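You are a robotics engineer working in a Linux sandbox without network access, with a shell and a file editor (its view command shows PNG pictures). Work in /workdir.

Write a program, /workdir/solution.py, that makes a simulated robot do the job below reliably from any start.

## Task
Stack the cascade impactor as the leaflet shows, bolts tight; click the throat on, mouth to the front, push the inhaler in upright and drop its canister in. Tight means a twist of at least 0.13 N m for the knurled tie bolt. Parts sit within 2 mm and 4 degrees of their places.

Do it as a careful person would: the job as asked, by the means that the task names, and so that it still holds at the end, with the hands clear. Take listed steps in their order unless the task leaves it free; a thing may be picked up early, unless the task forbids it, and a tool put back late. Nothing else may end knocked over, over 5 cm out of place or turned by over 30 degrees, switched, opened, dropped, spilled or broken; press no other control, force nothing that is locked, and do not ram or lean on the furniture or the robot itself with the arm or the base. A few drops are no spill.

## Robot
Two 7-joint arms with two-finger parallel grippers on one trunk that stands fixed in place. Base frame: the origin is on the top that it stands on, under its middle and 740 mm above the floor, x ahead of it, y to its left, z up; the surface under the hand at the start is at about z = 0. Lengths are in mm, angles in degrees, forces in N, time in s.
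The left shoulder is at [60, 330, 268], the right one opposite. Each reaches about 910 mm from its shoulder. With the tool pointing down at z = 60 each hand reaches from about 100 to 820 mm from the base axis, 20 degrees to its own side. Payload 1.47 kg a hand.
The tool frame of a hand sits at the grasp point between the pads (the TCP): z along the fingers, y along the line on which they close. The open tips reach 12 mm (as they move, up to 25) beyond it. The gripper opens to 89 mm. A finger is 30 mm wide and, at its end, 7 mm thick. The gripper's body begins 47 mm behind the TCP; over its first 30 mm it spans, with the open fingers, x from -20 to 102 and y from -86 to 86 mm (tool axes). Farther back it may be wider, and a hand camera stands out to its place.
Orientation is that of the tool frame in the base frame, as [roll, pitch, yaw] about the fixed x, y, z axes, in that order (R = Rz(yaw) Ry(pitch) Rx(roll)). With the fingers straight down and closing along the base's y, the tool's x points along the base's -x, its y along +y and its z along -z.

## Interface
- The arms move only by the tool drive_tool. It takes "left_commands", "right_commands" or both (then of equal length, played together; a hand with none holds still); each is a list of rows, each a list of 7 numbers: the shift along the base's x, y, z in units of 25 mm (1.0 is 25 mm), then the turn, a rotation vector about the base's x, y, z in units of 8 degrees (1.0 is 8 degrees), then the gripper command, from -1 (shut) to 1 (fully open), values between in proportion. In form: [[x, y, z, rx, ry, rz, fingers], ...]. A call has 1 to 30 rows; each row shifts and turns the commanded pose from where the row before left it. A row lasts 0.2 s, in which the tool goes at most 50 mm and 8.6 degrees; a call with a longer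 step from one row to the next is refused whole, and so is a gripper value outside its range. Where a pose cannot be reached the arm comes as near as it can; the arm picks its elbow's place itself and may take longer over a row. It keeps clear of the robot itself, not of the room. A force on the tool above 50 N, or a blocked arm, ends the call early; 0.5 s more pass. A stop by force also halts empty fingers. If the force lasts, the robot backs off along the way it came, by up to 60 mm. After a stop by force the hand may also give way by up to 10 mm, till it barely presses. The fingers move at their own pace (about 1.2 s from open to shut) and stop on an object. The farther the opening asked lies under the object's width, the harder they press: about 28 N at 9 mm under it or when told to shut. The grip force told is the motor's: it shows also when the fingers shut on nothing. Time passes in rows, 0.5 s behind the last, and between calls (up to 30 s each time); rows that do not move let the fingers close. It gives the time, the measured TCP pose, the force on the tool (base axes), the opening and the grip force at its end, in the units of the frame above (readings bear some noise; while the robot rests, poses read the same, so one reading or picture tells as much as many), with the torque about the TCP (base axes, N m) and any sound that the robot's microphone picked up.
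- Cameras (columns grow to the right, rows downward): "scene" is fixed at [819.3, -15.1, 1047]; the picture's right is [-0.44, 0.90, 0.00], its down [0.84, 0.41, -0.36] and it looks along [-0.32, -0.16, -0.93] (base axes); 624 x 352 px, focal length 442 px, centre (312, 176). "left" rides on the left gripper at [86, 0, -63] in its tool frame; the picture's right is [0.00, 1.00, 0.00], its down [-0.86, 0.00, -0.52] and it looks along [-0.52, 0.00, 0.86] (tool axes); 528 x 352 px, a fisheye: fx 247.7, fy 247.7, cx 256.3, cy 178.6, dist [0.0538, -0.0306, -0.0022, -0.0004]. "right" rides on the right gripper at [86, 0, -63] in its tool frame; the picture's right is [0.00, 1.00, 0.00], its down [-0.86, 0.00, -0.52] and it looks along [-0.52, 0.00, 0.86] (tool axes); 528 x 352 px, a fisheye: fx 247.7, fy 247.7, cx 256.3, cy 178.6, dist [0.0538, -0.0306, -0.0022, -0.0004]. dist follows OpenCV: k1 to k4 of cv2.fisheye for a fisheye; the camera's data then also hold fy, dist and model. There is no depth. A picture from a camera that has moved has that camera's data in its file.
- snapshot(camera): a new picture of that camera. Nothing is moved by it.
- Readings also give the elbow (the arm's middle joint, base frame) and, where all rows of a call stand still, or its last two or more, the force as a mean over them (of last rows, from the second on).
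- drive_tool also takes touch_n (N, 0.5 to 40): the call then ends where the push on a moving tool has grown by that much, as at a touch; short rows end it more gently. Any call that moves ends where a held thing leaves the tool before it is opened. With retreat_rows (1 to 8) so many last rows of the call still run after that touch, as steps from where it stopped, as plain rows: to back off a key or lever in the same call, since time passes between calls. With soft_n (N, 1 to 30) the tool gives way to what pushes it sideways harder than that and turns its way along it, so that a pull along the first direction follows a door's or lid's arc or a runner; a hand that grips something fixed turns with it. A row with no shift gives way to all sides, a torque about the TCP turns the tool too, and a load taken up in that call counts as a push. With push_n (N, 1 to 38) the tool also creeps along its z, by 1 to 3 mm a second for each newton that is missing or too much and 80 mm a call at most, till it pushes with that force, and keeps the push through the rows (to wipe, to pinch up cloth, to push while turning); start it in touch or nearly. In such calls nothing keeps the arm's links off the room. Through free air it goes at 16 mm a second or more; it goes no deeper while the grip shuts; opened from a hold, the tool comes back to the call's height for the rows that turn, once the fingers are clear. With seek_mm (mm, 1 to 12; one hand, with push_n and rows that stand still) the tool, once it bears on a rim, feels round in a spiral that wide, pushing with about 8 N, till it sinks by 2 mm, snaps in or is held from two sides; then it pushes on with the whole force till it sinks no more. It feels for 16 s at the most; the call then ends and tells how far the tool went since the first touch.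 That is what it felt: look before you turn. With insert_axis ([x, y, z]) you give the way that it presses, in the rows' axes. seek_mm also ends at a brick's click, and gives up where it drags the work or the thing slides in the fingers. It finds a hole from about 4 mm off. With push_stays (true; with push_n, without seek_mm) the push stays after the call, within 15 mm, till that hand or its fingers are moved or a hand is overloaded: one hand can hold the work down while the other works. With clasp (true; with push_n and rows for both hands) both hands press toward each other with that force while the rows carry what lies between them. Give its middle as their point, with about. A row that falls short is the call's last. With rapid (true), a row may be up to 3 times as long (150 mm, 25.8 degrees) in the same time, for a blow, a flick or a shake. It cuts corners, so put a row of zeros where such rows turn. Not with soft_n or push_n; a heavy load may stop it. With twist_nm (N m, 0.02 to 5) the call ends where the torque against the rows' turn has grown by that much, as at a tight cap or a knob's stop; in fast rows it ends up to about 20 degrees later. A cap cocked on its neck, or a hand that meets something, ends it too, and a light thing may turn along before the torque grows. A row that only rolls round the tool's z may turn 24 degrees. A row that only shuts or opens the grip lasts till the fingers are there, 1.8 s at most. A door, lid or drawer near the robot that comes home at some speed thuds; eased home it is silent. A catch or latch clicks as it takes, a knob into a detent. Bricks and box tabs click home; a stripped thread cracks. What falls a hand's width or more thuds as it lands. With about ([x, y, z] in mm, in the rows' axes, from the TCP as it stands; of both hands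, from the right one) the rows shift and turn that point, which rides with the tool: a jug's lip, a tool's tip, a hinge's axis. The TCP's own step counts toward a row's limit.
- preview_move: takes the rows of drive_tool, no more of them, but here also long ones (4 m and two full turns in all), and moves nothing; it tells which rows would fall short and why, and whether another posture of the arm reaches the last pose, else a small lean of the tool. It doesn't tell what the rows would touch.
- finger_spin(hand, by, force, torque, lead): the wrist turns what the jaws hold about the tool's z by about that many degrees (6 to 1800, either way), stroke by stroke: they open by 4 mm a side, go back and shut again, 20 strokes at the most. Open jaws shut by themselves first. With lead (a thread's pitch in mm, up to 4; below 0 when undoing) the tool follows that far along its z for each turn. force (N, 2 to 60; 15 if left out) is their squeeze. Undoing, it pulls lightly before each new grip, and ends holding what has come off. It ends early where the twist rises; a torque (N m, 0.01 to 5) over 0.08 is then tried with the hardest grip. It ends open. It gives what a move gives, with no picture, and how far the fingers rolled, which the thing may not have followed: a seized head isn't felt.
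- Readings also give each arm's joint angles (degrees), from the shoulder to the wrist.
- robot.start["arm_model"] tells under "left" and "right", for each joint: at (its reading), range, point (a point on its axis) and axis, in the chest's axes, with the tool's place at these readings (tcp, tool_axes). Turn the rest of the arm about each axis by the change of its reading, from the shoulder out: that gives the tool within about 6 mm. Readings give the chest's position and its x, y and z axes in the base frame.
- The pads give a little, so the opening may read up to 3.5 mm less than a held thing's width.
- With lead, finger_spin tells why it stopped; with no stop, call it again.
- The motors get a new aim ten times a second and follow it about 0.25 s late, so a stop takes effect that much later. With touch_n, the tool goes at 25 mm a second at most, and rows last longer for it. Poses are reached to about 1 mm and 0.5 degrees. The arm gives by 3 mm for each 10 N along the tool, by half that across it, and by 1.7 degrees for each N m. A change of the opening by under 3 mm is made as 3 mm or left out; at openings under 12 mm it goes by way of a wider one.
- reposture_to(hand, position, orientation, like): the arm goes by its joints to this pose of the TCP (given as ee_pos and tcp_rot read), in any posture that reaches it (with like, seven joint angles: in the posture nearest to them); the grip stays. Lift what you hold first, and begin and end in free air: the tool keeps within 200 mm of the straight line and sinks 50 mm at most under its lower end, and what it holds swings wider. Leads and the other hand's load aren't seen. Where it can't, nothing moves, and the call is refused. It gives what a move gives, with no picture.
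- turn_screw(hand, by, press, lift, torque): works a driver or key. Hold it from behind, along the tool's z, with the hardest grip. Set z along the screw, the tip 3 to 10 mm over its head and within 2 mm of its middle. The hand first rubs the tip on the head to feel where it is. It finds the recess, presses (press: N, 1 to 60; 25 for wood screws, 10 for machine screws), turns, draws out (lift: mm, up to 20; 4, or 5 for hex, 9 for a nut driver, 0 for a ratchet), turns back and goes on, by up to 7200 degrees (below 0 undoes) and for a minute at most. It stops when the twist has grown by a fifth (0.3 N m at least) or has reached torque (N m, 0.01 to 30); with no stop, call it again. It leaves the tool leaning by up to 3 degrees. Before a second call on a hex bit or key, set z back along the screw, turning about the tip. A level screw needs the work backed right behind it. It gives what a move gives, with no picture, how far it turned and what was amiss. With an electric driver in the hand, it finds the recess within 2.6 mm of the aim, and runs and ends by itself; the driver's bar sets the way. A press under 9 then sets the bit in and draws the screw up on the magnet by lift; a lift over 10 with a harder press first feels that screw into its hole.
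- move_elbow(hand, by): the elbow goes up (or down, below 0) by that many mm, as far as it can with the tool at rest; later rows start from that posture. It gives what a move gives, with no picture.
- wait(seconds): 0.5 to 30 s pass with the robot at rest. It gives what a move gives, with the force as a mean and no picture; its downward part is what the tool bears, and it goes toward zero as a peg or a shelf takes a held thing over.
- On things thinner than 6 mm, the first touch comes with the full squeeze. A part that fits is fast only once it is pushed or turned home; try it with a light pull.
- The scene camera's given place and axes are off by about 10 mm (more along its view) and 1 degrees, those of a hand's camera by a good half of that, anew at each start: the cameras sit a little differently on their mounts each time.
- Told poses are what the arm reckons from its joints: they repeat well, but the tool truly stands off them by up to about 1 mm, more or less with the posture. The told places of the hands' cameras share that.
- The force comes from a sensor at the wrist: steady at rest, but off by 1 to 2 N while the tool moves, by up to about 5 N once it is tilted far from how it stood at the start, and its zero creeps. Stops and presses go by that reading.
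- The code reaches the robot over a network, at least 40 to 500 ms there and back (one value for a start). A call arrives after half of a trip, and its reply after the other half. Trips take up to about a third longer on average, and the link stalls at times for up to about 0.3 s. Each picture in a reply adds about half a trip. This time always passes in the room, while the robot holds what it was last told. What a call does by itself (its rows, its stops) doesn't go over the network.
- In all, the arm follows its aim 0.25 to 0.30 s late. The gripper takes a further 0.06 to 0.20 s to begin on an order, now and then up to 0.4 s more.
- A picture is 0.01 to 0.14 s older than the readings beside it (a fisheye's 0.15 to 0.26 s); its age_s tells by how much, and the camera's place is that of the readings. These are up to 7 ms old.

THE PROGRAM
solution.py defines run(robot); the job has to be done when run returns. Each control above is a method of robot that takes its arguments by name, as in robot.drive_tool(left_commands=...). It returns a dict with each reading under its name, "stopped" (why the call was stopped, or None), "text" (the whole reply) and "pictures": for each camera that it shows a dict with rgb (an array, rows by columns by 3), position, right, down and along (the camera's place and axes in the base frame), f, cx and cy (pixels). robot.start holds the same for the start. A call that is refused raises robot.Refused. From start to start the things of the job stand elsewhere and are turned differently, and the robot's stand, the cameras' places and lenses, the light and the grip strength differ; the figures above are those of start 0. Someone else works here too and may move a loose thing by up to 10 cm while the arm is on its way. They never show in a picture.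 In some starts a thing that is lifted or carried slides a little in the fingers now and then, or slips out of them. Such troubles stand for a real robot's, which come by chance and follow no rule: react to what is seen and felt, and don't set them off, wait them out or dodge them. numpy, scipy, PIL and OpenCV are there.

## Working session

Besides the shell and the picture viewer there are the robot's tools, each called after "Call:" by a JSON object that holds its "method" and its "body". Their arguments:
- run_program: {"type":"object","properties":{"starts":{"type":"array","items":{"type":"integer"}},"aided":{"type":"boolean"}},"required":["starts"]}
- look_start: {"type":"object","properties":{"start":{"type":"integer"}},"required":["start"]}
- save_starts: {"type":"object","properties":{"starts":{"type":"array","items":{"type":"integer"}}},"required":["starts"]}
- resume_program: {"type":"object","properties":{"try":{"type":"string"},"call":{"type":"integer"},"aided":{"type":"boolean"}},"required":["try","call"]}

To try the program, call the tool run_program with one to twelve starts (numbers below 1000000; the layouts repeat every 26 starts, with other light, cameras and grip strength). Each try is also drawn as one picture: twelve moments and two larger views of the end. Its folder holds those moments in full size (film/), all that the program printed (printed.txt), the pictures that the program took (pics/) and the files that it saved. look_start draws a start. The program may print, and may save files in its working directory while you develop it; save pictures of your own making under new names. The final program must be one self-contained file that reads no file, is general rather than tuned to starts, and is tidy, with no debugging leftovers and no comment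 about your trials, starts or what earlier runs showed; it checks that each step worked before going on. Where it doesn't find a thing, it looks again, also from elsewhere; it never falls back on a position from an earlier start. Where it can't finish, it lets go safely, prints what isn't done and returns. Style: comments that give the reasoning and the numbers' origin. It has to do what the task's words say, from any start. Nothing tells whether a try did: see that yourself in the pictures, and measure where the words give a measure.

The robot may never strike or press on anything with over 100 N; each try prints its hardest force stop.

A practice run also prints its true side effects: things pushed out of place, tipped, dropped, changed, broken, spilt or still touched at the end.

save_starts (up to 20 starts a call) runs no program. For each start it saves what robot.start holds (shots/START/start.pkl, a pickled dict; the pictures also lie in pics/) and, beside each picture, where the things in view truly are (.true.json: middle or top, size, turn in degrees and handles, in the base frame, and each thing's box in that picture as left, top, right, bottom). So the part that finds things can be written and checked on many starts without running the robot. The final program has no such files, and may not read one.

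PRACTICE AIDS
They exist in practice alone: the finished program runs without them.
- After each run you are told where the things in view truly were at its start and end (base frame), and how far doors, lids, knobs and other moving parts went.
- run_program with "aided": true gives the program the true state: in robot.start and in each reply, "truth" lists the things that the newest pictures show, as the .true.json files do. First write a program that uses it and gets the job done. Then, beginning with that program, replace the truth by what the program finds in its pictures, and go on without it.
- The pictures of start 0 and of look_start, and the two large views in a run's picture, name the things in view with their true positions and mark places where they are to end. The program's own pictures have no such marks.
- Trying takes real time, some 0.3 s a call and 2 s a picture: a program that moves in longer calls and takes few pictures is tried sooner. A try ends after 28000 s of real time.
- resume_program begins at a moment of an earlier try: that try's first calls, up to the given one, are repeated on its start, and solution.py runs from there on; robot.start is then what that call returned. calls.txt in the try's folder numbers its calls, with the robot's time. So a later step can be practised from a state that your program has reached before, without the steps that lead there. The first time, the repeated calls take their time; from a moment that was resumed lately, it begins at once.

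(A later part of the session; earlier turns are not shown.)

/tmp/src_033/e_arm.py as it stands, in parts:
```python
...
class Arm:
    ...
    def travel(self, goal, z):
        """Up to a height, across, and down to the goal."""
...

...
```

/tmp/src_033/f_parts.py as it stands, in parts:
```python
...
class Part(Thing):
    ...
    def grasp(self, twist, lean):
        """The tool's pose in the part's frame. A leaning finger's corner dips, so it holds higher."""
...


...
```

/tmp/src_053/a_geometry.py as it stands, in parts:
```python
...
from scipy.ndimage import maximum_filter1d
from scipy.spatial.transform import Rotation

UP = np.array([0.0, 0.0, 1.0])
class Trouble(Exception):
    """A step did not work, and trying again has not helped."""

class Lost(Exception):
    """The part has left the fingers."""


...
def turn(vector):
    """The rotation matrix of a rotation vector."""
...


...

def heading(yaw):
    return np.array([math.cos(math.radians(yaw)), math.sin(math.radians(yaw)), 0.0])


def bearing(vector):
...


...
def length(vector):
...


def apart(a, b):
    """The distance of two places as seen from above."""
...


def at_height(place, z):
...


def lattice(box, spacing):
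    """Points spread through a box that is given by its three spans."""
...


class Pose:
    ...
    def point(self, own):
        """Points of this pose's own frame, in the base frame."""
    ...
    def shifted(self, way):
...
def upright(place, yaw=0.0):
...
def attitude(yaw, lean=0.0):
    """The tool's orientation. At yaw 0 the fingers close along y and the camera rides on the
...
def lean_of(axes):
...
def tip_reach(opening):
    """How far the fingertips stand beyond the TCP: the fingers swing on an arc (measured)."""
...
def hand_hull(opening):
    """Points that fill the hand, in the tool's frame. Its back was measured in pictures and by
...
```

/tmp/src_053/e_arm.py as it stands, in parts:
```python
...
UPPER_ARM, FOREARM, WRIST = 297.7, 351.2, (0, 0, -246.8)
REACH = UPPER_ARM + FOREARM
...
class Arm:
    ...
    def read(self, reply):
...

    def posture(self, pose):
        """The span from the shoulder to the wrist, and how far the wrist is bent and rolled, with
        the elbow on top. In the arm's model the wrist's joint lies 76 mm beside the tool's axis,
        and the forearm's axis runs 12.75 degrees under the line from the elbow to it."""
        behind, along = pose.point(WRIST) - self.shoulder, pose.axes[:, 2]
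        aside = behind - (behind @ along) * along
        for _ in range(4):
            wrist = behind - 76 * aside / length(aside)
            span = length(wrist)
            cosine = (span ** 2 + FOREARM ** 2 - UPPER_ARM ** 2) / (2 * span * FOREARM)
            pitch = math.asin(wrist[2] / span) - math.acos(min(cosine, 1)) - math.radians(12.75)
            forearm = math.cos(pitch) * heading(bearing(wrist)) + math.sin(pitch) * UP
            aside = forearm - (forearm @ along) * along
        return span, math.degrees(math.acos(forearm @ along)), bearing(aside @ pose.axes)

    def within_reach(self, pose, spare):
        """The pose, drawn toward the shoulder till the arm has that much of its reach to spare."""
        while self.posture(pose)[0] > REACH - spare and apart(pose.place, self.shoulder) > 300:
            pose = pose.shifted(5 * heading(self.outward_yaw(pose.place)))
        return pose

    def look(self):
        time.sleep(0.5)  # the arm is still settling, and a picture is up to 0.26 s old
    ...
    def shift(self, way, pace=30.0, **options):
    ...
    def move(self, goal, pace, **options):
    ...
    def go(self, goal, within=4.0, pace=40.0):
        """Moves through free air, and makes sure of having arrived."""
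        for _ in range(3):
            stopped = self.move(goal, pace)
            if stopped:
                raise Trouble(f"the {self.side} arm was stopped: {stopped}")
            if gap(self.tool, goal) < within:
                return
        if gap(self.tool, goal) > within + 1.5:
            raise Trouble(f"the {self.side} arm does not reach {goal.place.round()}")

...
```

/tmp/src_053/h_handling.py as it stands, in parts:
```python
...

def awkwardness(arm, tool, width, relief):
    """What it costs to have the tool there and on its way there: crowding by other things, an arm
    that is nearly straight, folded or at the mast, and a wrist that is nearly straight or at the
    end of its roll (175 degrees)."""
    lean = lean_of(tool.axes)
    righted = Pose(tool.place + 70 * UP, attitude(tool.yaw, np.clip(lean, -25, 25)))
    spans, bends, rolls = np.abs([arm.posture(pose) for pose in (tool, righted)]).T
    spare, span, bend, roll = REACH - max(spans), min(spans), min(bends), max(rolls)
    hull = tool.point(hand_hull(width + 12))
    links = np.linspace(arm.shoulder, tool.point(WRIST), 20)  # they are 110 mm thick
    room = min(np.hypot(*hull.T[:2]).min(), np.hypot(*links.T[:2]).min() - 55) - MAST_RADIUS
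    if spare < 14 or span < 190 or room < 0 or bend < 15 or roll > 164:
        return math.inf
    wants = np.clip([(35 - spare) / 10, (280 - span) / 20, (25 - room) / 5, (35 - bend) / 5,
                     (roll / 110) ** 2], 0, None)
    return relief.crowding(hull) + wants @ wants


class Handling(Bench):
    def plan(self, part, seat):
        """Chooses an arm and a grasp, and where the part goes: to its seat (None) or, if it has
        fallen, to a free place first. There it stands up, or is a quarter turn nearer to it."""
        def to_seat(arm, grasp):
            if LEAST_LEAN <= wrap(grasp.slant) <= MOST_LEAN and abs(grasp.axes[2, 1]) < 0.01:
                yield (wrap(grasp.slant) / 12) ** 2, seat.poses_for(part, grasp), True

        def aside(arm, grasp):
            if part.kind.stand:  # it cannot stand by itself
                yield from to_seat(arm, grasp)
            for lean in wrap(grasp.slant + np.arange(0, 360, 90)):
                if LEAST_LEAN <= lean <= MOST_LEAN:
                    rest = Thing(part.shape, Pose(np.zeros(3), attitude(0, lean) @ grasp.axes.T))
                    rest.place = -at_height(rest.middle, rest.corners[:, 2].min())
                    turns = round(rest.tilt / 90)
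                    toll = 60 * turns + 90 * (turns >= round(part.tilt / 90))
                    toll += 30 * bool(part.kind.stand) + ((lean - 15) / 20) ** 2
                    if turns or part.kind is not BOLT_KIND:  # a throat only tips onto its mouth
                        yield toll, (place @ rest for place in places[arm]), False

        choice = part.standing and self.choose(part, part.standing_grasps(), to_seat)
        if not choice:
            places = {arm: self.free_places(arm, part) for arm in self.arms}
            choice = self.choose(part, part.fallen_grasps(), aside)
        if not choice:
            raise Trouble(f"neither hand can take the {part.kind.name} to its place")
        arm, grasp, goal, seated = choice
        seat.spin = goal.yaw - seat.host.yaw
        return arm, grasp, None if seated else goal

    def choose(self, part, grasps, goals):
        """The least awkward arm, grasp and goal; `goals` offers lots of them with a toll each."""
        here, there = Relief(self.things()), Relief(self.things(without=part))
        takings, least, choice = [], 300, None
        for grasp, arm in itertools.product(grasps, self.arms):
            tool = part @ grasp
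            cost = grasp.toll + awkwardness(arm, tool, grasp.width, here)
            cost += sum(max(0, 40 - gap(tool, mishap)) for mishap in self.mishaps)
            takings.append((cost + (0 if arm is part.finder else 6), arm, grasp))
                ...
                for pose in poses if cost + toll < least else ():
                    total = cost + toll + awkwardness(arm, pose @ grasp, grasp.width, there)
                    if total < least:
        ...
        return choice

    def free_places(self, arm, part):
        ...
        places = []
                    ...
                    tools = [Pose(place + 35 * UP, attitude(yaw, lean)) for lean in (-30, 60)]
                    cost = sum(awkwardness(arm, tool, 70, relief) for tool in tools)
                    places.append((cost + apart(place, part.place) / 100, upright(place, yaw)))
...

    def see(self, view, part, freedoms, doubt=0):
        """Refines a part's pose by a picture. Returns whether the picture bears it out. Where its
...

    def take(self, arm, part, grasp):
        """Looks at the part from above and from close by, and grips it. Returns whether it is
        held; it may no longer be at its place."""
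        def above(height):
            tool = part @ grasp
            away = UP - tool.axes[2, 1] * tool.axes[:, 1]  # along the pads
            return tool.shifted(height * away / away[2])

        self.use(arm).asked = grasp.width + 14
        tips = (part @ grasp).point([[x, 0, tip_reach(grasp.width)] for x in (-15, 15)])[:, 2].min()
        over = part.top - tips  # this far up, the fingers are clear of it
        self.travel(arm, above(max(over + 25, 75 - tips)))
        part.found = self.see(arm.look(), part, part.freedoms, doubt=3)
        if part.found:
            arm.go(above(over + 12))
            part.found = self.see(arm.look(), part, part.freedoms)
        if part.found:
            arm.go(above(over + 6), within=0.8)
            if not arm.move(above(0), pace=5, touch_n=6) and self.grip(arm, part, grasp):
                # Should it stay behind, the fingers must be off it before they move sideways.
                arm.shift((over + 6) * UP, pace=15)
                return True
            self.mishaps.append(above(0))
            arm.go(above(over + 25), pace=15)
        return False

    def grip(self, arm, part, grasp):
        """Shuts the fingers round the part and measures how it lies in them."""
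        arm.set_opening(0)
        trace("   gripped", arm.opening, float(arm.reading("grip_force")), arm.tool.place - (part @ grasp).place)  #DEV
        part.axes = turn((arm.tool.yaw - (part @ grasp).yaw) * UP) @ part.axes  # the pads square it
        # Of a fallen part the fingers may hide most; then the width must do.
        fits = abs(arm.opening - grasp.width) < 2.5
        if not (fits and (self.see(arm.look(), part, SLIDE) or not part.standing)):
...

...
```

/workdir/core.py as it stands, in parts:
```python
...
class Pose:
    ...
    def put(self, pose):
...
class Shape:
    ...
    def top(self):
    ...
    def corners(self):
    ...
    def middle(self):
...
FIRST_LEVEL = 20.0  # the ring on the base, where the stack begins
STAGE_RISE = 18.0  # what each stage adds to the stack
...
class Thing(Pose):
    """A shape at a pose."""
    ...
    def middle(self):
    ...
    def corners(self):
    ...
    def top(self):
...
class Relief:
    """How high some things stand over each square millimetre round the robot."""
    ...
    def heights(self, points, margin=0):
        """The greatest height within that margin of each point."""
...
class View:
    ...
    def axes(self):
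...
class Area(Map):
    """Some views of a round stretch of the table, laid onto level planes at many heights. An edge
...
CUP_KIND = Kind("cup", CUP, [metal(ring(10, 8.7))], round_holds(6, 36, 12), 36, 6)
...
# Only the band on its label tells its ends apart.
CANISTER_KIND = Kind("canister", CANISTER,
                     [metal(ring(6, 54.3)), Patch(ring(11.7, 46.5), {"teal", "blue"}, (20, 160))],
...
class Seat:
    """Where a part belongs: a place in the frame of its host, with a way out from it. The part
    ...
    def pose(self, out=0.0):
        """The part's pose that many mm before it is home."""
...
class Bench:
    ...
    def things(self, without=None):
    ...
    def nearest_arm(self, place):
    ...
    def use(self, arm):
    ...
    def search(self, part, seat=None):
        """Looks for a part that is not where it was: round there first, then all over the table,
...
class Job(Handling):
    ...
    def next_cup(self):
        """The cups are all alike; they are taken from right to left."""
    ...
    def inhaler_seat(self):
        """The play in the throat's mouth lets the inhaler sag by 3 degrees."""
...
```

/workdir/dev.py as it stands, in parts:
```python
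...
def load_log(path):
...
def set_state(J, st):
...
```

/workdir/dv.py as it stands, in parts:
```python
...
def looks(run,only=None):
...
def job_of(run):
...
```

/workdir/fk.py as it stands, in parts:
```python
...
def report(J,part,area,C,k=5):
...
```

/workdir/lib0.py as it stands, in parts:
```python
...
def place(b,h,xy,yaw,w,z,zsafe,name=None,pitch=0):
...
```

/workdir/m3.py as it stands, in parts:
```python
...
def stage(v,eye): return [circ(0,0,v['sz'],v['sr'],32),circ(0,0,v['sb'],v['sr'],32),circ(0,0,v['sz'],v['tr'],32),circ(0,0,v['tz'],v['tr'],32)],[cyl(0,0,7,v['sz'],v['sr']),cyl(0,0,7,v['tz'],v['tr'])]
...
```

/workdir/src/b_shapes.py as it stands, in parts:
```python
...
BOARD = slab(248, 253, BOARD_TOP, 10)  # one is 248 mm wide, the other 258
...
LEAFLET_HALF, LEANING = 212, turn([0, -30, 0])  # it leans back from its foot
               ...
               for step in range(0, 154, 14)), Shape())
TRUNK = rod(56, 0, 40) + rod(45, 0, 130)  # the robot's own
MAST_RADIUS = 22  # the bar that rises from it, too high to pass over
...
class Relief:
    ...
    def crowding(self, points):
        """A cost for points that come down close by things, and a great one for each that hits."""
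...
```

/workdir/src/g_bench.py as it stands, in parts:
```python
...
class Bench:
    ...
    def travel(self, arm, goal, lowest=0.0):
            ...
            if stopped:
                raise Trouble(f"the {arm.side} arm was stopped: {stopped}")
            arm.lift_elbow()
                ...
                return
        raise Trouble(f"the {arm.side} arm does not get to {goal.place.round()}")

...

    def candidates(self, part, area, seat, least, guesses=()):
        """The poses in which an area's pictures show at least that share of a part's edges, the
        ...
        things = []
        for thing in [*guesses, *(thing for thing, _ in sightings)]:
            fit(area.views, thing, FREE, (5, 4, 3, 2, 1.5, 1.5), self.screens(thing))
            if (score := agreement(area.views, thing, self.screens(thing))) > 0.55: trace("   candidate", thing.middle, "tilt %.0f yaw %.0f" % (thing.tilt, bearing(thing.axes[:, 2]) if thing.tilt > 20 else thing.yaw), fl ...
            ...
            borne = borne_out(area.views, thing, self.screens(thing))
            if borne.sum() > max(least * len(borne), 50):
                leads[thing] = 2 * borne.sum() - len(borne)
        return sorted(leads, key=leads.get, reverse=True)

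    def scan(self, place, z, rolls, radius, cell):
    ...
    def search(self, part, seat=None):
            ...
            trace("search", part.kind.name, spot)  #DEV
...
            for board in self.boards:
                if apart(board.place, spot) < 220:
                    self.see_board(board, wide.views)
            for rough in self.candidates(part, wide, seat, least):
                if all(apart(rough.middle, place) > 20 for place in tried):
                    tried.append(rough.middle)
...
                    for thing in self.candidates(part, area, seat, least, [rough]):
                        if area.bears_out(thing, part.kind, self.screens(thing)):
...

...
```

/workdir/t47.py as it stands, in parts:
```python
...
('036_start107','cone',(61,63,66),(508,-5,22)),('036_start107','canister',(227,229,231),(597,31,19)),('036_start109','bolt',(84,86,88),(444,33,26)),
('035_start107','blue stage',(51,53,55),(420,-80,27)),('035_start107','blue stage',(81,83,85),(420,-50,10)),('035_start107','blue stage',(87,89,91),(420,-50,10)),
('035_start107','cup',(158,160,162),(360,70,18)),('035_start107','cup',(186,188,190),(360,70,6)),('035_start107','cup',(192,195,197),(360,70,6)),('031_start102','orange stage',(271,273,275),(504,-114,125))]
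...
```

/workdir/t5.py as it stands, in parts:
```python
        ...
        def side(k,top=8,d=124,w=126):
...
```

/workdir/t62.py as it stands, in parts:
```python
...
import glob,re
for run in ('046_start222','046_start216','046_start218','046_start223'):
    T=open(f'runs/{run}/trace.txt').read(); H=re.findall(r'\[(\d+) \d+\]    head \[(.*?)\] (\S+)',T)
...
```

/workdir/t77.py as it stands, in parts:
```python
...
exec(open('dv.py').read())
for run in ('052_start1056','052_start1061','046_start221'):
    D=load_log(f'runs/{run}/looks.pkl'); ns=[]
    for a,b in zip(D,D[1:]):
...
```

```bash
cd /workdir && python3 - <<'E'
def sub(p,a,b):
    s=open(p).read(); assert s.count(a)==1,(p,a,s.count(a)); open(p,'w').write(s.replace(a,b))
sub('src/a_geometry.py','''class Lost(Exception):''','''class Blocked(Trouble):
    """An arm has not got where it was sent."""


class Lost(Exception):''')
p='src/e_arm.py'
sub(p,'''raise Trouble(f"the {self.side} arm was stopped: {stopped}")''','''raise Blocked(f"the {self.side} arm was stopped: {stopped}")''')
sub(p,'''raise Trouble(f"the {self.side} arm does not reach''','''raise Blocked(f"the {self.side} arm does not reach''')
sub(p,'''        return span, math.degrees(math.acos(forearm @ along)), bearing(aside @ pose.axes)
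''','''        return span, math.degrees(math.acos(forearm @ along)), bearing(aside @ pose.axes)

    def elbow(self, pose):
        """About where the elbow is while it is on top."""
        span, wrist = self.posture(pose)[0], pose.point(WRIST) - self.shoulder
        cosine = (span ** 2 + UPPER_ARM ** 2 - FOREARM ** 2) / (2 * span * UPPER_ARM)
        pitch = math.asin(wrist[2] / length(wrist)) + math.acos(min(cosine, 1))
        return self.shoulder + UPPER_ARM * turn(bearing(wrist) * UP) @ [math.cos(pitch), 0, math.sin(pitch)]
''')
p='src/g_bench.py'
sub(p,'''raise Trouble(f"the {arm.side} arm was stopped: {stopped}")''','''raise Blocked(f"the {arm.side} arm was stopped: {stopped}")''')
sub(p,'''raise Trouble(f"the {arm.side} arm does not get to''','''raise Blocked(f"the {arm.side} arm does not get to''')
sub(p,'''            if borne.sum() > max(least * len(borne), 50):
                leads[thing] = 2 * borne.sum() - len(borne)
''','''            # Much of a cup's outline also fits the pale middle of a stage.
            doubtful = part.kind is CUP_KIND and bearers.heights(thing.middle) > FIRST_LEVEL
            if borne.sum() > max((0.75 if doubtful else least) * len(borne), 50):
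                leads[thing] = not doubtful, 2 * borne.sum() - len(borne)
''')
sub(p,'''            for rough in self.candidates(part, wide, seat, least):
''','''            for rough in self.candidates(part, wide, seat, min(least, 0.55), guesses):
''')
sub(p,'''            wide, tried = self.scan(spot, 265, rolls, 200, 2), []
''','''            wide, tried = self.scan(spot, 265, rolls, 200, 2), []
            guesses = [Thing(part.shape, part)] if spot is last else []
''')
E
./build.sh; cat > t78.py <<'E'
exec(open('t76.py').read().split("class A")[0])
L=load_log('runs/055_start107/log.pkl'); J=job_of('055_start107'); arm=J.arms[1]
for n in (166,170,172,174,178,192,194,197,201):
    r=L[n][2]
    if 'right_ee_pos' not in r: continue
    tool=Pose(r['right_ee_pos'],Rotation.from_euler('xyz',r['right_tcp_rot'],degrees=True).as_matrix())
    print(n,r['right_elbow'],elbow(arm,tool)[0].round(),arm.elbow(tool).round())
E
python3 t78.py
```

```text
170 [263.1, -307.0, 485.0] [ 254. -363.  492.] [ 256. -363.  490.]
172 [264.9, -307.2, 482.0] [ 256. -363.  490.] [ 258. -363.  488.]
174 [270.0, -303.0, 477.1] [ 261. -364.  486.] [ 261. -364.  485.]
178 [157.0, -346.1, 548.9] [ 157. -327.  550.] [ 179. -345.  541.]
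192 [231.0, -290.9, 509.0] [ 229. -284.  509.] [ 234. -282.  505.]
194 [328.0, -387.0, 384.9] [ 331. -355.  388.] [ 339. -352.  369.]
197 [329.0, -387.9, 379.8] [ 333. -355.  384.] [ 341. -353.  365.]
201 [317.1, -388.1, 406.1] [ 321. -356.  409.] [ 331. -352.  389.]
```

```bash
cd /workdir && python3 - <<'E'
def sub(p,a,b):
    s=open(p).read(); assert s.count(a)==1,(p,a,s.count(a)); open(p,'w').write(s.replace(a,b))
p='src/e_arm.py'; s=open(p).read()
a=s.index("    def posture(self, pose):"); b=s.index("    def within_reach")
s=s[:a]+'''    def posture(self, pose):
        """The span from the shoulder to the wrist, how far the wrist is bent and rolled, and where
        the elbow is, if on top. In the arm's model the wrist's joint lies 76 mm beside the tool's
        axis, and the forearm's axis runs 12.75 degrees under the line from the elbow to it."""
        behind, along = pose.point(WRIST) - self.shoulder, pose.axes[:, 2]
        aside = behind - (behind @ along) * along
        for _ in range(4):
            wrist = behind - 76 * aside / length(aside)
            span = length(wrist)
            cosine = (span ** 2 + FOREARM ** 2 - UPPER_ARM ** 2) / (2 * span * FOREARM)
            pitch = math.degrees(math.asin(wrist[2] / span) - math.acos(min(cosine, 1)))
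            forearm = heading(bearing(wrist), pitch - 12.75)
            aside = forearm - (forearm @ along) * along
        elbow = self.shoulder + wrist - FOREARM * heading(bearing(wrist), pitch)
        return span, math.degrees(math.acos(forearm @ along)), bearing(aside @ pose.axes), elbow

'''+s[b:]
open(p,'w').write(s)
sub('src/a_geometry.py','''def heading(yaw):
    return np.array([math.cos(math.radians(yaw)), math.sin(math.radians(yaw)), 0.0])
''','''def heading(yaw, pitch=0.0):
    yaw, pitch = math.radians(yaw), math.radians(pitch)
    level = math.cos(pitch)
    return np.array([level * math.cos(yaw), level * math.sin(yaw), math.sin(pitch)])
''')
sub('src/b_shapes.py','''TRUNK = rod''','''LEAFLET_RIDGE = lattice(((0, 0), (-LEAFLET_HALF, LEAFLET_HALF), (307, 307)), 20) @ LEANING.T
TRUNK = rod''')
p='src/h_handling.py'; s=open(p).read()
a=s.index("def awkwardness"); b=s.index("    def plan(self")
s=s[:a]+'''class Handling(Bench):
    def awkwardness(self, arm, tool, width, relief):
        """What it costs to have the tool there and on its way there: crowding by other things, an
        arm that is nearly straight, folded, at the mast or low over the leaflet, and a wrist that
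        is nearly straight or at the end of its roll (175 degrees)."""
        lean = lean_of(tool.axes)
        righted = Pose(tool.place + 70 * UP, attitude(tool.yaw, np.clip(lean, -25, 25)))
        spans, bends, rolls, elbows = zip(arm.posture(tool), arm.posture(righted))
        spare, span, bend, roll = REACH - max(spans), min(spans), min(bends), max(map(abs, rolls))
        hull = tool.point(hand_hull(width + 12))
        links = np.linspace(arm.shoulder, tool.point(WRIST), 20)  # they are 110 mm thick
        room = min(np.hypot(*hull.T[:2]).min(), np.hypot(*links.T[:2]).min() - 55) - MAST_RADIUS
        if spare < 14 or span < 190 or room < 0 or bend < 15 or roll > 164:
            return math.inf
        upper_arm = np.linspace(arm.shoulder, elbows[0], 20)  # it is 100 mm thick
        over = cdist(upper_arm, self.leaflet.point(LEAFLET_RIDGE)).min() - 50
        wants = np.clip([(35 - spare) / 10, (280 - span) / 20, (25 - room) / 5, (22 - over) / 2.5,
                         (35 - bend) / 5, (roll / 110) ** 2], 0, None)
        return relief.crowding(hull) + wants @ wants

'''+s[b:]
s=s.replace("grasp.toll + awkwardness(","grasp.toll + self.awkwardness(").replace("cost + toll + awkwardness(","cost + toll + self.awkwardness(").replace("sum(awkwardness(","sum(self.awkwardness(")
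a=s.index("    def take(self"); b=s.index("    def grip(self")
s=s[:a]+'''    def take(self, arm, part, grasp):
        """Looks at the part from above and from close by, and grips it. Returns whether it is
        held; it may no longer be at its place."""
        def above(height):
            tool = part @ grasp
            away = UP - tool.axes[2, 1] * tool.axes[:, 1]  # along the pads
            return tool.shifted(height * away / away[2])

        self.use(arm).asked = grasp.width + 14
        tips = (part @ grasp).point([[x, 0, tip_reach(grasp.width)] for x in (-15, 15)])[:, 2].min()
        over = part.top - tips  # this far up, the fingers are clear of it
        try:
            self.travel(arm, above(max(over + 25, 75 - tips)))
            part.found = self.see(arm.look(), part, part.freedoms, doubt=3)
            if part.found:
                arm.go(above(over + 12))
                part.found = self.see(arm.look(), part, part.freedoms)
            if not part.found:
                return False
            arm.go(above(over + 6), within=0.8)
        except Blocked as blocked:
            print(f"The {part.kind.name} is to be taken in another way, as {blocked}.")
            arm.shift(30 * UP, pace=10)
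        else:
            if not arm.move(above(0), pace=5, touch_n=6) and self.grip(arm, part, grasp):
                # Should it stay behind, the fingers must be off it before they move sideways.
                arm.shift((over + 6) * UP, pace=15)
                return True
            arm.go(above(over + 25), pace=15)
        self.mishaps.append(above(0))
        return False

'''+s[b:]
open(p,'w').write(s)
sub('src/a_geometry.py','from scipy.spatial.transform','from scipy.spatial.distance import cdist\nfrom scipy.spatial.transform')
E
./build.sh; grep -n "posture(" src/*.py; awk 'length>100 && !/#DEV/{print FILENAME": "FNR": "length}' src/*.py
cat > t79.py <<'E'
exec(open('fk.py').read()); os.environ['V']='1'
run='055_start107'; L=looks(run,[196]); J=job_of(run); set_state(J,L[196].state); part=J.cups[0]
print(part.middle,part.tilt,part.found); seat=Seat(Thing(BOARD,upright([620.28,-424.32,8])),np.zeros(3),15,6)
t=time.time(); J.plan(part,seat); print(time.time()-t)
E
cat > t80.py <<'E'
exec(open('fk.py').read())
for run,name,ns,mid,cell in [('055_start111','cup',(166,168,170),(387,-104.8),2),('055_start111','cup',(173,175,177),(440,-252),1),('055_start111','cup',(214,216,218),(455,-272),1),('035_start107','cup',(164,166,168),(360,70),1)][int(sys.argv[1])::2]:
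    A=[d['n'] for d in load_log(f'runs/{run}/looks.pkl') if d['n']<=ns[-1]][-3:]
    L=looks(run,A); vs=[L[n] for n in A]; J=job_of(run); set_state(J,vs[0].state); arm=J.arms[vs[0].side=='right']
    part=min([p for p in J.cups if not p.found] or J.cups,key=lambda p:apart(p.middle,mid)); part.found=False
    area=Area(arm,vs,at_height(mid,0),200 if cell==2 else 20,cell)
    C=J.candidates(part,area,None,0.55,[Thing(part.shape,part)] if cell==2 else []); print(run,A,len(C)); report(J,part,area,C,7); sys.stdout.flush()
E
(python3 t80.py 0 > /tmp/a1.txt 2>&1 & (python3 t79.py; python3 t80.py 1) > /tmp/a2.txt 2>&1; wait); cat /tmp/a1.txt /tmp/a2.txt
```

```text
src/e_arm.py:63:    def posture(self, pose):
src/e_arm.py:81:        while self.posture(pose)[0] > REACH - spare and apart(pose.place, self.shoulder) > 300:
src/h_handling.py:14:        spans, bends, rolls, elbows = zip(arm.posture(tool), arm.posture(righted))
055_start111 [166, 168, 170] 23
     [ 390.7 -110.6   16.9] tilt 91 dir -63 131 195 True grey(55 0.22 1.70)
     [ 390.7 -110.6   16.9] tilt 91 dir -63 127 196 True grey(52 0.22 1.72)
     [ 391.  -111.    16.6] tilt 91 dir 118 121 194 True table(68 0.25 1.70)
     [ 391.  -111.1   16.5] tilt 91 dir 118 118 194 True table(68 0.24 1.69)
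     [ 390.6 -110.2   16.2] tilt 87 dir 117 116 197 True table(71 0.23 1.68)
     [ 390.  -109.    17.1] tilt 98 dir -65 105 187 True grey(54 0.20 1.72)
     [ 440.4 -251.2   36. ] tilt 26 dir 137 138 170 True pale(33 0.19 2.90)
055_start111 [214, 216, 218] 7
     [ 453.5 -281.2   13.5] tilt 143 dir -93 90 114 True -
     [ 460.5 -276.8   22.4] tilt 145 dir -133 88 130 True -
     [ 458.6 -280.9   15. ] tilt 37 dir 112 94 151 True pale(26 0.18 2.91)
     [ 460.2 -277.7   16.6] tilt 153 dir -56 71 106 True -
     [ 464.9 -274.1   17.2] tilt 149 dir -24 77 123 True -
     [ 467.2 -273.6   12.5] tilt 43 dir 157 87 143 True pale(27 0.23 2.93)
     [ 456.2 -273.5   26.7] tilt 148 dir -65 89 115 True -
[ 610.39 -187.13    6.  ] 180.0 True
plan cup right toll 12 take 15 goal 210 total 225 lean 10 10 roll 59 68 36 [ 600. -410.   20.] tilt 180 180
8.116853952407837
055_start111 [173, 175, 177] 0
035_start107 [164, 166, 168] 2
     [360.5  70.6  18.6] tilt 90 dir 150 146 192 True pale(45 0.30 1.96)
     [360.6  70.4  18.2] tilt 89 dir -29 115 184 True table(76 0.29 1.86)
```

```bash
cd /workdir && cat > t81.py <<'E'
# chains of plans for fallen parts
exec(open('fk.py').read())
seed=int(sys.argv[1]); rng=np.random.default_rng(seed); t0=time.time()
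RUNS=['052_start1061','046_start223','046_start210','052_start1056']
S={r:load_log(f'runs/{r}/states.pkl') for r in RUNS}; JJ={r:job_of(r) for r in RUNS}
while time.time()-t0<float(sys.argv[2]):
    run=RUNS[rng.integers(len(RUNS))]; J=Job(JJ[run].robot)
    steps=[s for s in S[run] if re.search('cup|stack the|filter|canister|inhaler in',s[2])] if (re:=__import__('re')) else 0
    n,idx,name,st=steps[rng.integers(len(steps))]; set_state(J,st)
    if 'cup' in name: part=J.next_cup()
    elif 'filter' in name: part=J.filter
    elif 'canister' in name: part=J.canister
    elif 'inhaler' in name: part=J.inhaler
    else: part=[p for p in J.stages if p in J.loose][0]
    level=FIRST_LEVEL+STAGE_RISE*sum(p not in J.loose for p in J.stages)
    seat={J.canister:Seat(J.inhaler,15*UP,51,46),J.inhaler:J.inhaler_seat()}.get(part) or Seat(J.stack,level*UP,30,8)
    relief=Relief(J.things(without=part)); home=part.place.copy()
    for _ in range(200):
        tilt=rng.choice([90,180]) if part not in (J.canister,J.inhaler) else 90
        u=rng.random(); place=at_height(u*home+(1-u)*J.stack.place+rng.normal(0,45,3),0)
        part.axes=turn(rng.uniform(0,360)*UP)@turn([tilt,0,0]); part.place=np.zeros(3); part.place=place-at_height(part.middle,part.corners[:,2].min())
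        h=relief.heights(part.corners,2)
        if h.min()==h.max()<=8: part.place[2]+=h[0]; break
    part.standing=False; out=['%s %s t%d (%d,%d) stack %.0f:'%(run[9:],part.kind.name,tilt,*part.middle[:2],apart(part.middle,J.stack.place))]
    for go in range(7):
        try: arm,grasp,goal=J.plan(part,seat)
        except Trouble: out.append('NO PLAN'); break
        if goal is None: out.append('seated'); break
        part.put(goal); part.standing=part.tilt<0.1; part.finder=J.nearest_arm(part.place); out.append('%s t%d (%d,%d)'%(arm.side[0],round(part.tilt),*part.middle[:2]))
    print(*out,flush=True)
E
(python3 t81.py 1 200 > /tmp/a1.txt 2>&1 & python3 t81.py 2 200 > /tmp/a2.txt 2>&1; wait); cat /tmp/a1.txt /tmp/a2.txt
```

```text
223 yellow stage t90 (531,-253) stack 179: r t0 (600,-380) seated
Traceback (most recent call last):
  File "/workdir/t81.py", line 9, in <module>
    n,idx,name,st=steps[rng.integers(len(steps))]; set_state(J,st)
                        ~~~~~~~~~~~~^^^^^^^^^^^^
  File "numpy/random/_generator.pyx", line 677, in numpy.random._generator.Generator.integers
  File "numpy/random/_bounded_integers.pyx", line 1334, in numpy.random._bounded_integers._rand_int64
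ValueError: high <= 0
1056 blue stage t180 (622,-431) stack 324: r t90 (600,-410) r t0 (600,-410) seated
Traceback (most recent call last):
  File "/workdir/t81.py", line 9, in <module>
    n,idx,name,st=steps[rng.integers(len(steps))]; set_state(J,st)
                        ~~~~~~~~~~~~^^^^^^^^^^^^
  File "numpy/random/_generator.pyx", line 677, in numpy.random._generator.Generator.integers
  File "numpy/random/_bounded_integers.pyx", line 1334, in numpy.random._bounded_integers._rand_int64
ValueError: high <= 0
```

```bash
cd /workdir && sed -i "s/'046_start210'/'052_start1042'/" t81.py; (python3 t81.py 1 200 > /tmp/a1.txt 2>&1 & python3 t81.py 2 200 > /tmp/a2.txt 2>&1; wait); cat /tmp/a1.txt /tmp/a2.txt | grep -c seated;  cat /tmp/a1.txt /tmp/a2.txt | grep -v seated; cat /tmp/a1.txt /tmp/a2.txt | grep seated | awk 'NF>14'
```

```text
59
223 filter t180 (629,-15) stack 113: l t180 (420,-110) r t90 (390,-50) r t0 (420,-80) seated
223 filter t180 (594,149) stack 232: l t180 (420,-110) r t90 (390,-50) r t0 (420,-80) seated
1061 filter t180 (533,110) stack 201: l t180 (420,-110) r t90 (390,-50) r t0 (390,-50) seated
```

```bash
cd /workdir && python3 - <<'E'
def sub(p,a,b):
    s=open(p).read(); assert s.count(a)==1,(p,a,s.count(a)); open(p,'w').write(s.replace(a,b))
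p='src/g_bench.py'
sub(p,'''            guesses = [Thing(part.shape, part)] if spot is last else []
''','')
sub(p,'''min(least, 0.55), guesses):''','''min(least, 0.55), [part]):''')
sub(p,'''        for thing in [*guesses, *(thing for thing, _ in sightings)]:
''','''        for pose in [*guesses, *(thing for thing, _ in sightings)]:
            thing = Thing(part.shape, pose)
''')
sub(p,'''    def candidates(self, part, area, seat, least, guesses=()):''','''    def candidates(self, part, area, seat, least, guess):''')
sub(p,'''[*guesses, *(thing''','''[guess, *(thing''')
sub(p,'''min(least, 0.55), [part]):''','''min(least, 0.55), part):''')
sub(p,'''seat, least, [rough]):''','''seat, least, rough):''')
E
./build.sh; sed -n '/def candidates/,/def adopt/p' src/g_bench.py | grep -v '#DEV'; cat replay.py; rm /tmp/surv_053_start1044.pkl /tmp/surv_053_start1051.pkl
```

```text
    def candidates(self, part, area, seat, least, guess):
        """The poses in which an area's pictures show at least that share of a part's edges, the
        best first. It lies on the table or on something, and in nothing but its seat."""
        others = self.things(without=part)
        relief, bearers = Relief(others), Relief(set(others) - {self.trunk, self.leaflet})
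        area.discount(relief)
        levels, under = area.levels[:, None, None], bearers.heights(area.xy, 15)
        allowed = (levels > -5) & (levels < under + 5) & ((levels < 14) | (levels > under - 14))
        sightings = itertools.islice(area.sightings(part.kind, part.ups, allowed), 60)
        things = []
        for pose in [guess, *(thing for thing, _ in sightings)]:
            thing = Thing(part.shape, pose)
            fit(area.views, thing, FREE, (5, 4, 3, 2, 1.5, 1.5), self.screens(thing))
            if (relief.headroom(thing.middle[None]) > -3 and thing.corners[:, 2].min() > -7
                    and bearers.headroom(thing.corners, 8) < 8):
                things.append(thing)
        if seat:
            things.append(Thing(part.shape, seat.rest()))
            fit(area.views, things[-1], SLIDE, (3, 2, 1.5), self.screens(things[-1]))
        leads = {}  # by how many points the edges that show outnumber those that don't
        for thing in things:
            borne = borne_out(area.views, thing, self.screens(thing))
            # Much of a cup's outline also fits the pale middle of a stage.
            doubtful = part.kind is CUP_KIND and bearers.heights(thing.middle) > FIRST_LEVEL
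            if borne.sum() > max((0.75 if doubtful else least) * len(borne), 50):
                leads[thing] = not doubtful, 2 * borne.sum() - len(borne)
        return sorted(leads, key=leads.get, reverse=True)

    def scan(self, place, z, rolls, radius, cell):
        arm = self.nearest_arm(place)
        return Area(arm, self.look_around(arm, place, z, rolls), place, radius, cell)

    def see_board(self, board, views):
        """A board lies loose too. If it has been moved, what stood on it has gone along."""
        seen = Ground(views, board.place, 130).find(BOARD)[0]
        seen.axes = turn(wrap(seen.yaw - board.yaw, 90) * UP) @ board.axes
        score = fit(views, seen, SLIDE_AND_TURN, (13, 9, 6, 4, 2, 1.5))
        # A board is up to 5 mm off its shape's width, so a smaller shift tells nothing.
        if score > 0.45 and np.abs(seen.corners - board.corners).max() > 8:
            for thing in self.stands + self.loose:
                if Relief([board]).heights(thing.middle):
                    thing.put(seen @ board.inverse @ thing)
            board.put(seen)

    def search(self, part, seat=None):
        """Looks for a part that is not where it was: round there first, then all over the table,
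        and at last from other sides, with less demand. What may be the part gets a close look."""
        part.found, last = False, at_height(part.place, 0)
        spots = lattice(((300, 540), (-420, 420), (0, 0)), 280)
        spots = sorted(spots, key=lambda spot: apart(spot, last))
        rounds = (0.62, (-110, 0, 110)), (0.5, (-140, -50, 50, 140))
        for (least, rolls), spot in itertools.product(rounds, [last, *spots]):
            wide, tried = self.scan(spot, 265, rolls, 200, 2), []
            for board in self.boards:
                if apart(board.place, spot) < 220:
                    self.see_board(board, wide.views)
            for rough in self.candidates(part, wide, seat, min(least, 0.55), part):
                if all(apart(rough.middle, place) > 20 for place in tried):
                    tried.append(rough.middle)
                    area = self.scan(rough.middle, rough.top + 90, rolls, 20, 1)
                    for thing in self.candidates(part, area, seat, least, rough):
                        if area.bears_out(thing, part.kind, self.screens(thing)):
                            self.adopt(part, thing, area)
                            return
        raise Trouble(f"the {part.kind.name} was not found")

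    def adopt(self, part, thing, area):
# replay.py RUN [N]: the present code on a run's log, from the step that begins at call N
exec(open('dv.py').read())
n=int(sys.argv[2]) if len(sys.argv)>2 else 0; DEV['out']=None
if n: resume_from(f'runs/{sys.argv[1]}',n)
REC=Recorder(None,load_log(f'runs/{sys.argv[1]}/log.pkl'),None,n)
try: _run(REC)
except EndOfLog: print('end',REC.n)
```

```bash
cd /workdir && ls && cat build.sh && wc -l src/* && cat t70.py
```

```text
__pycache__
build.sh
core.py
dev.py
dv.py
exp1.py
exp2.py
exp3.py
exp4.py
exp5.py
exp6.py
fitdev.py
fk.py
harvest.py
lg.py
lib0.py
m1.py
m2.py
m3.py
m4.py
m5.py
main.py
mont.py
pics
pv.py
replay.py
rp.py
runs
shots
solution.py
src
st.py
start0
t1.py
t10.py
t11.py
t12.py
t13.py
t14.py
t15.py
t16.py
t17.py
t18.py
t19.py
t2.py
t20.py
t21.py
t22.py
t23.py
t24.py
t25.py
t26.py
t27.py
t28.py
t29.py
t3.py
t30.py
t31.py
t32.py
t33.py
t34.py
t35.py
t36.py
t37.py
t38.py
t39.py
t4.py
t40.py
t41.py
t42.py
t43.py
t44.py
t45.py
t46.py
t47.py
t48.py
t49.py
t5.py
t50.py
t51.py
t52.py
t53.py
t54.py
t55.py
t56.py
t57.py
t58.py
t59.py
t6.py
t60.py
t61.py
t62.py
t63.py
t64.py
t65.py
t7.py
t70.py
t71.py
t72.py
t73.py
t74.py
t75.py
t76.py
t77.py
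t78.py
t79.py
t8.py
t80.py
t81.py
t9.py
tr.sh
unused.py
v
v1.pkl
v2.pkl
v3.pkl
v5.pkl
vt.py
xb.sh
#!/bin/bash
# build.sh [RUN N]: core.py (with dev lines), solution.py (dev harness, resuming at the step that begins at call N); build.sh final: the clean program
cd /workdir; cat src/[a-y]_*.py > core.py
if [ "$1" = final ]; then grep -v '#DEV' core.py > solution.py; else cat core.py dev.py > solution.py; [ -n "$1" ] && sed -i "s|^RESUME = None|RESUME = ('/workdir/runs/$1', $2)|" solution.py; fi; true
   175 src/a_geometry.py
   260 src/b_shapes.py
   153 src/c_view.py
   227 src/d_find.py
   172 src/e_arm.py
   176 src/f_parts.py
   278 src/g_bench.py
   325 src/h_handling.py
   347 src/i_job.py
  2113 total
exec(open('fk.py').read())
J=job(sys.argv[1]); print(J.stack.place,J.stack.yaw,[a.mount for a in J.arms],[a.grey for a in J.arms])
```

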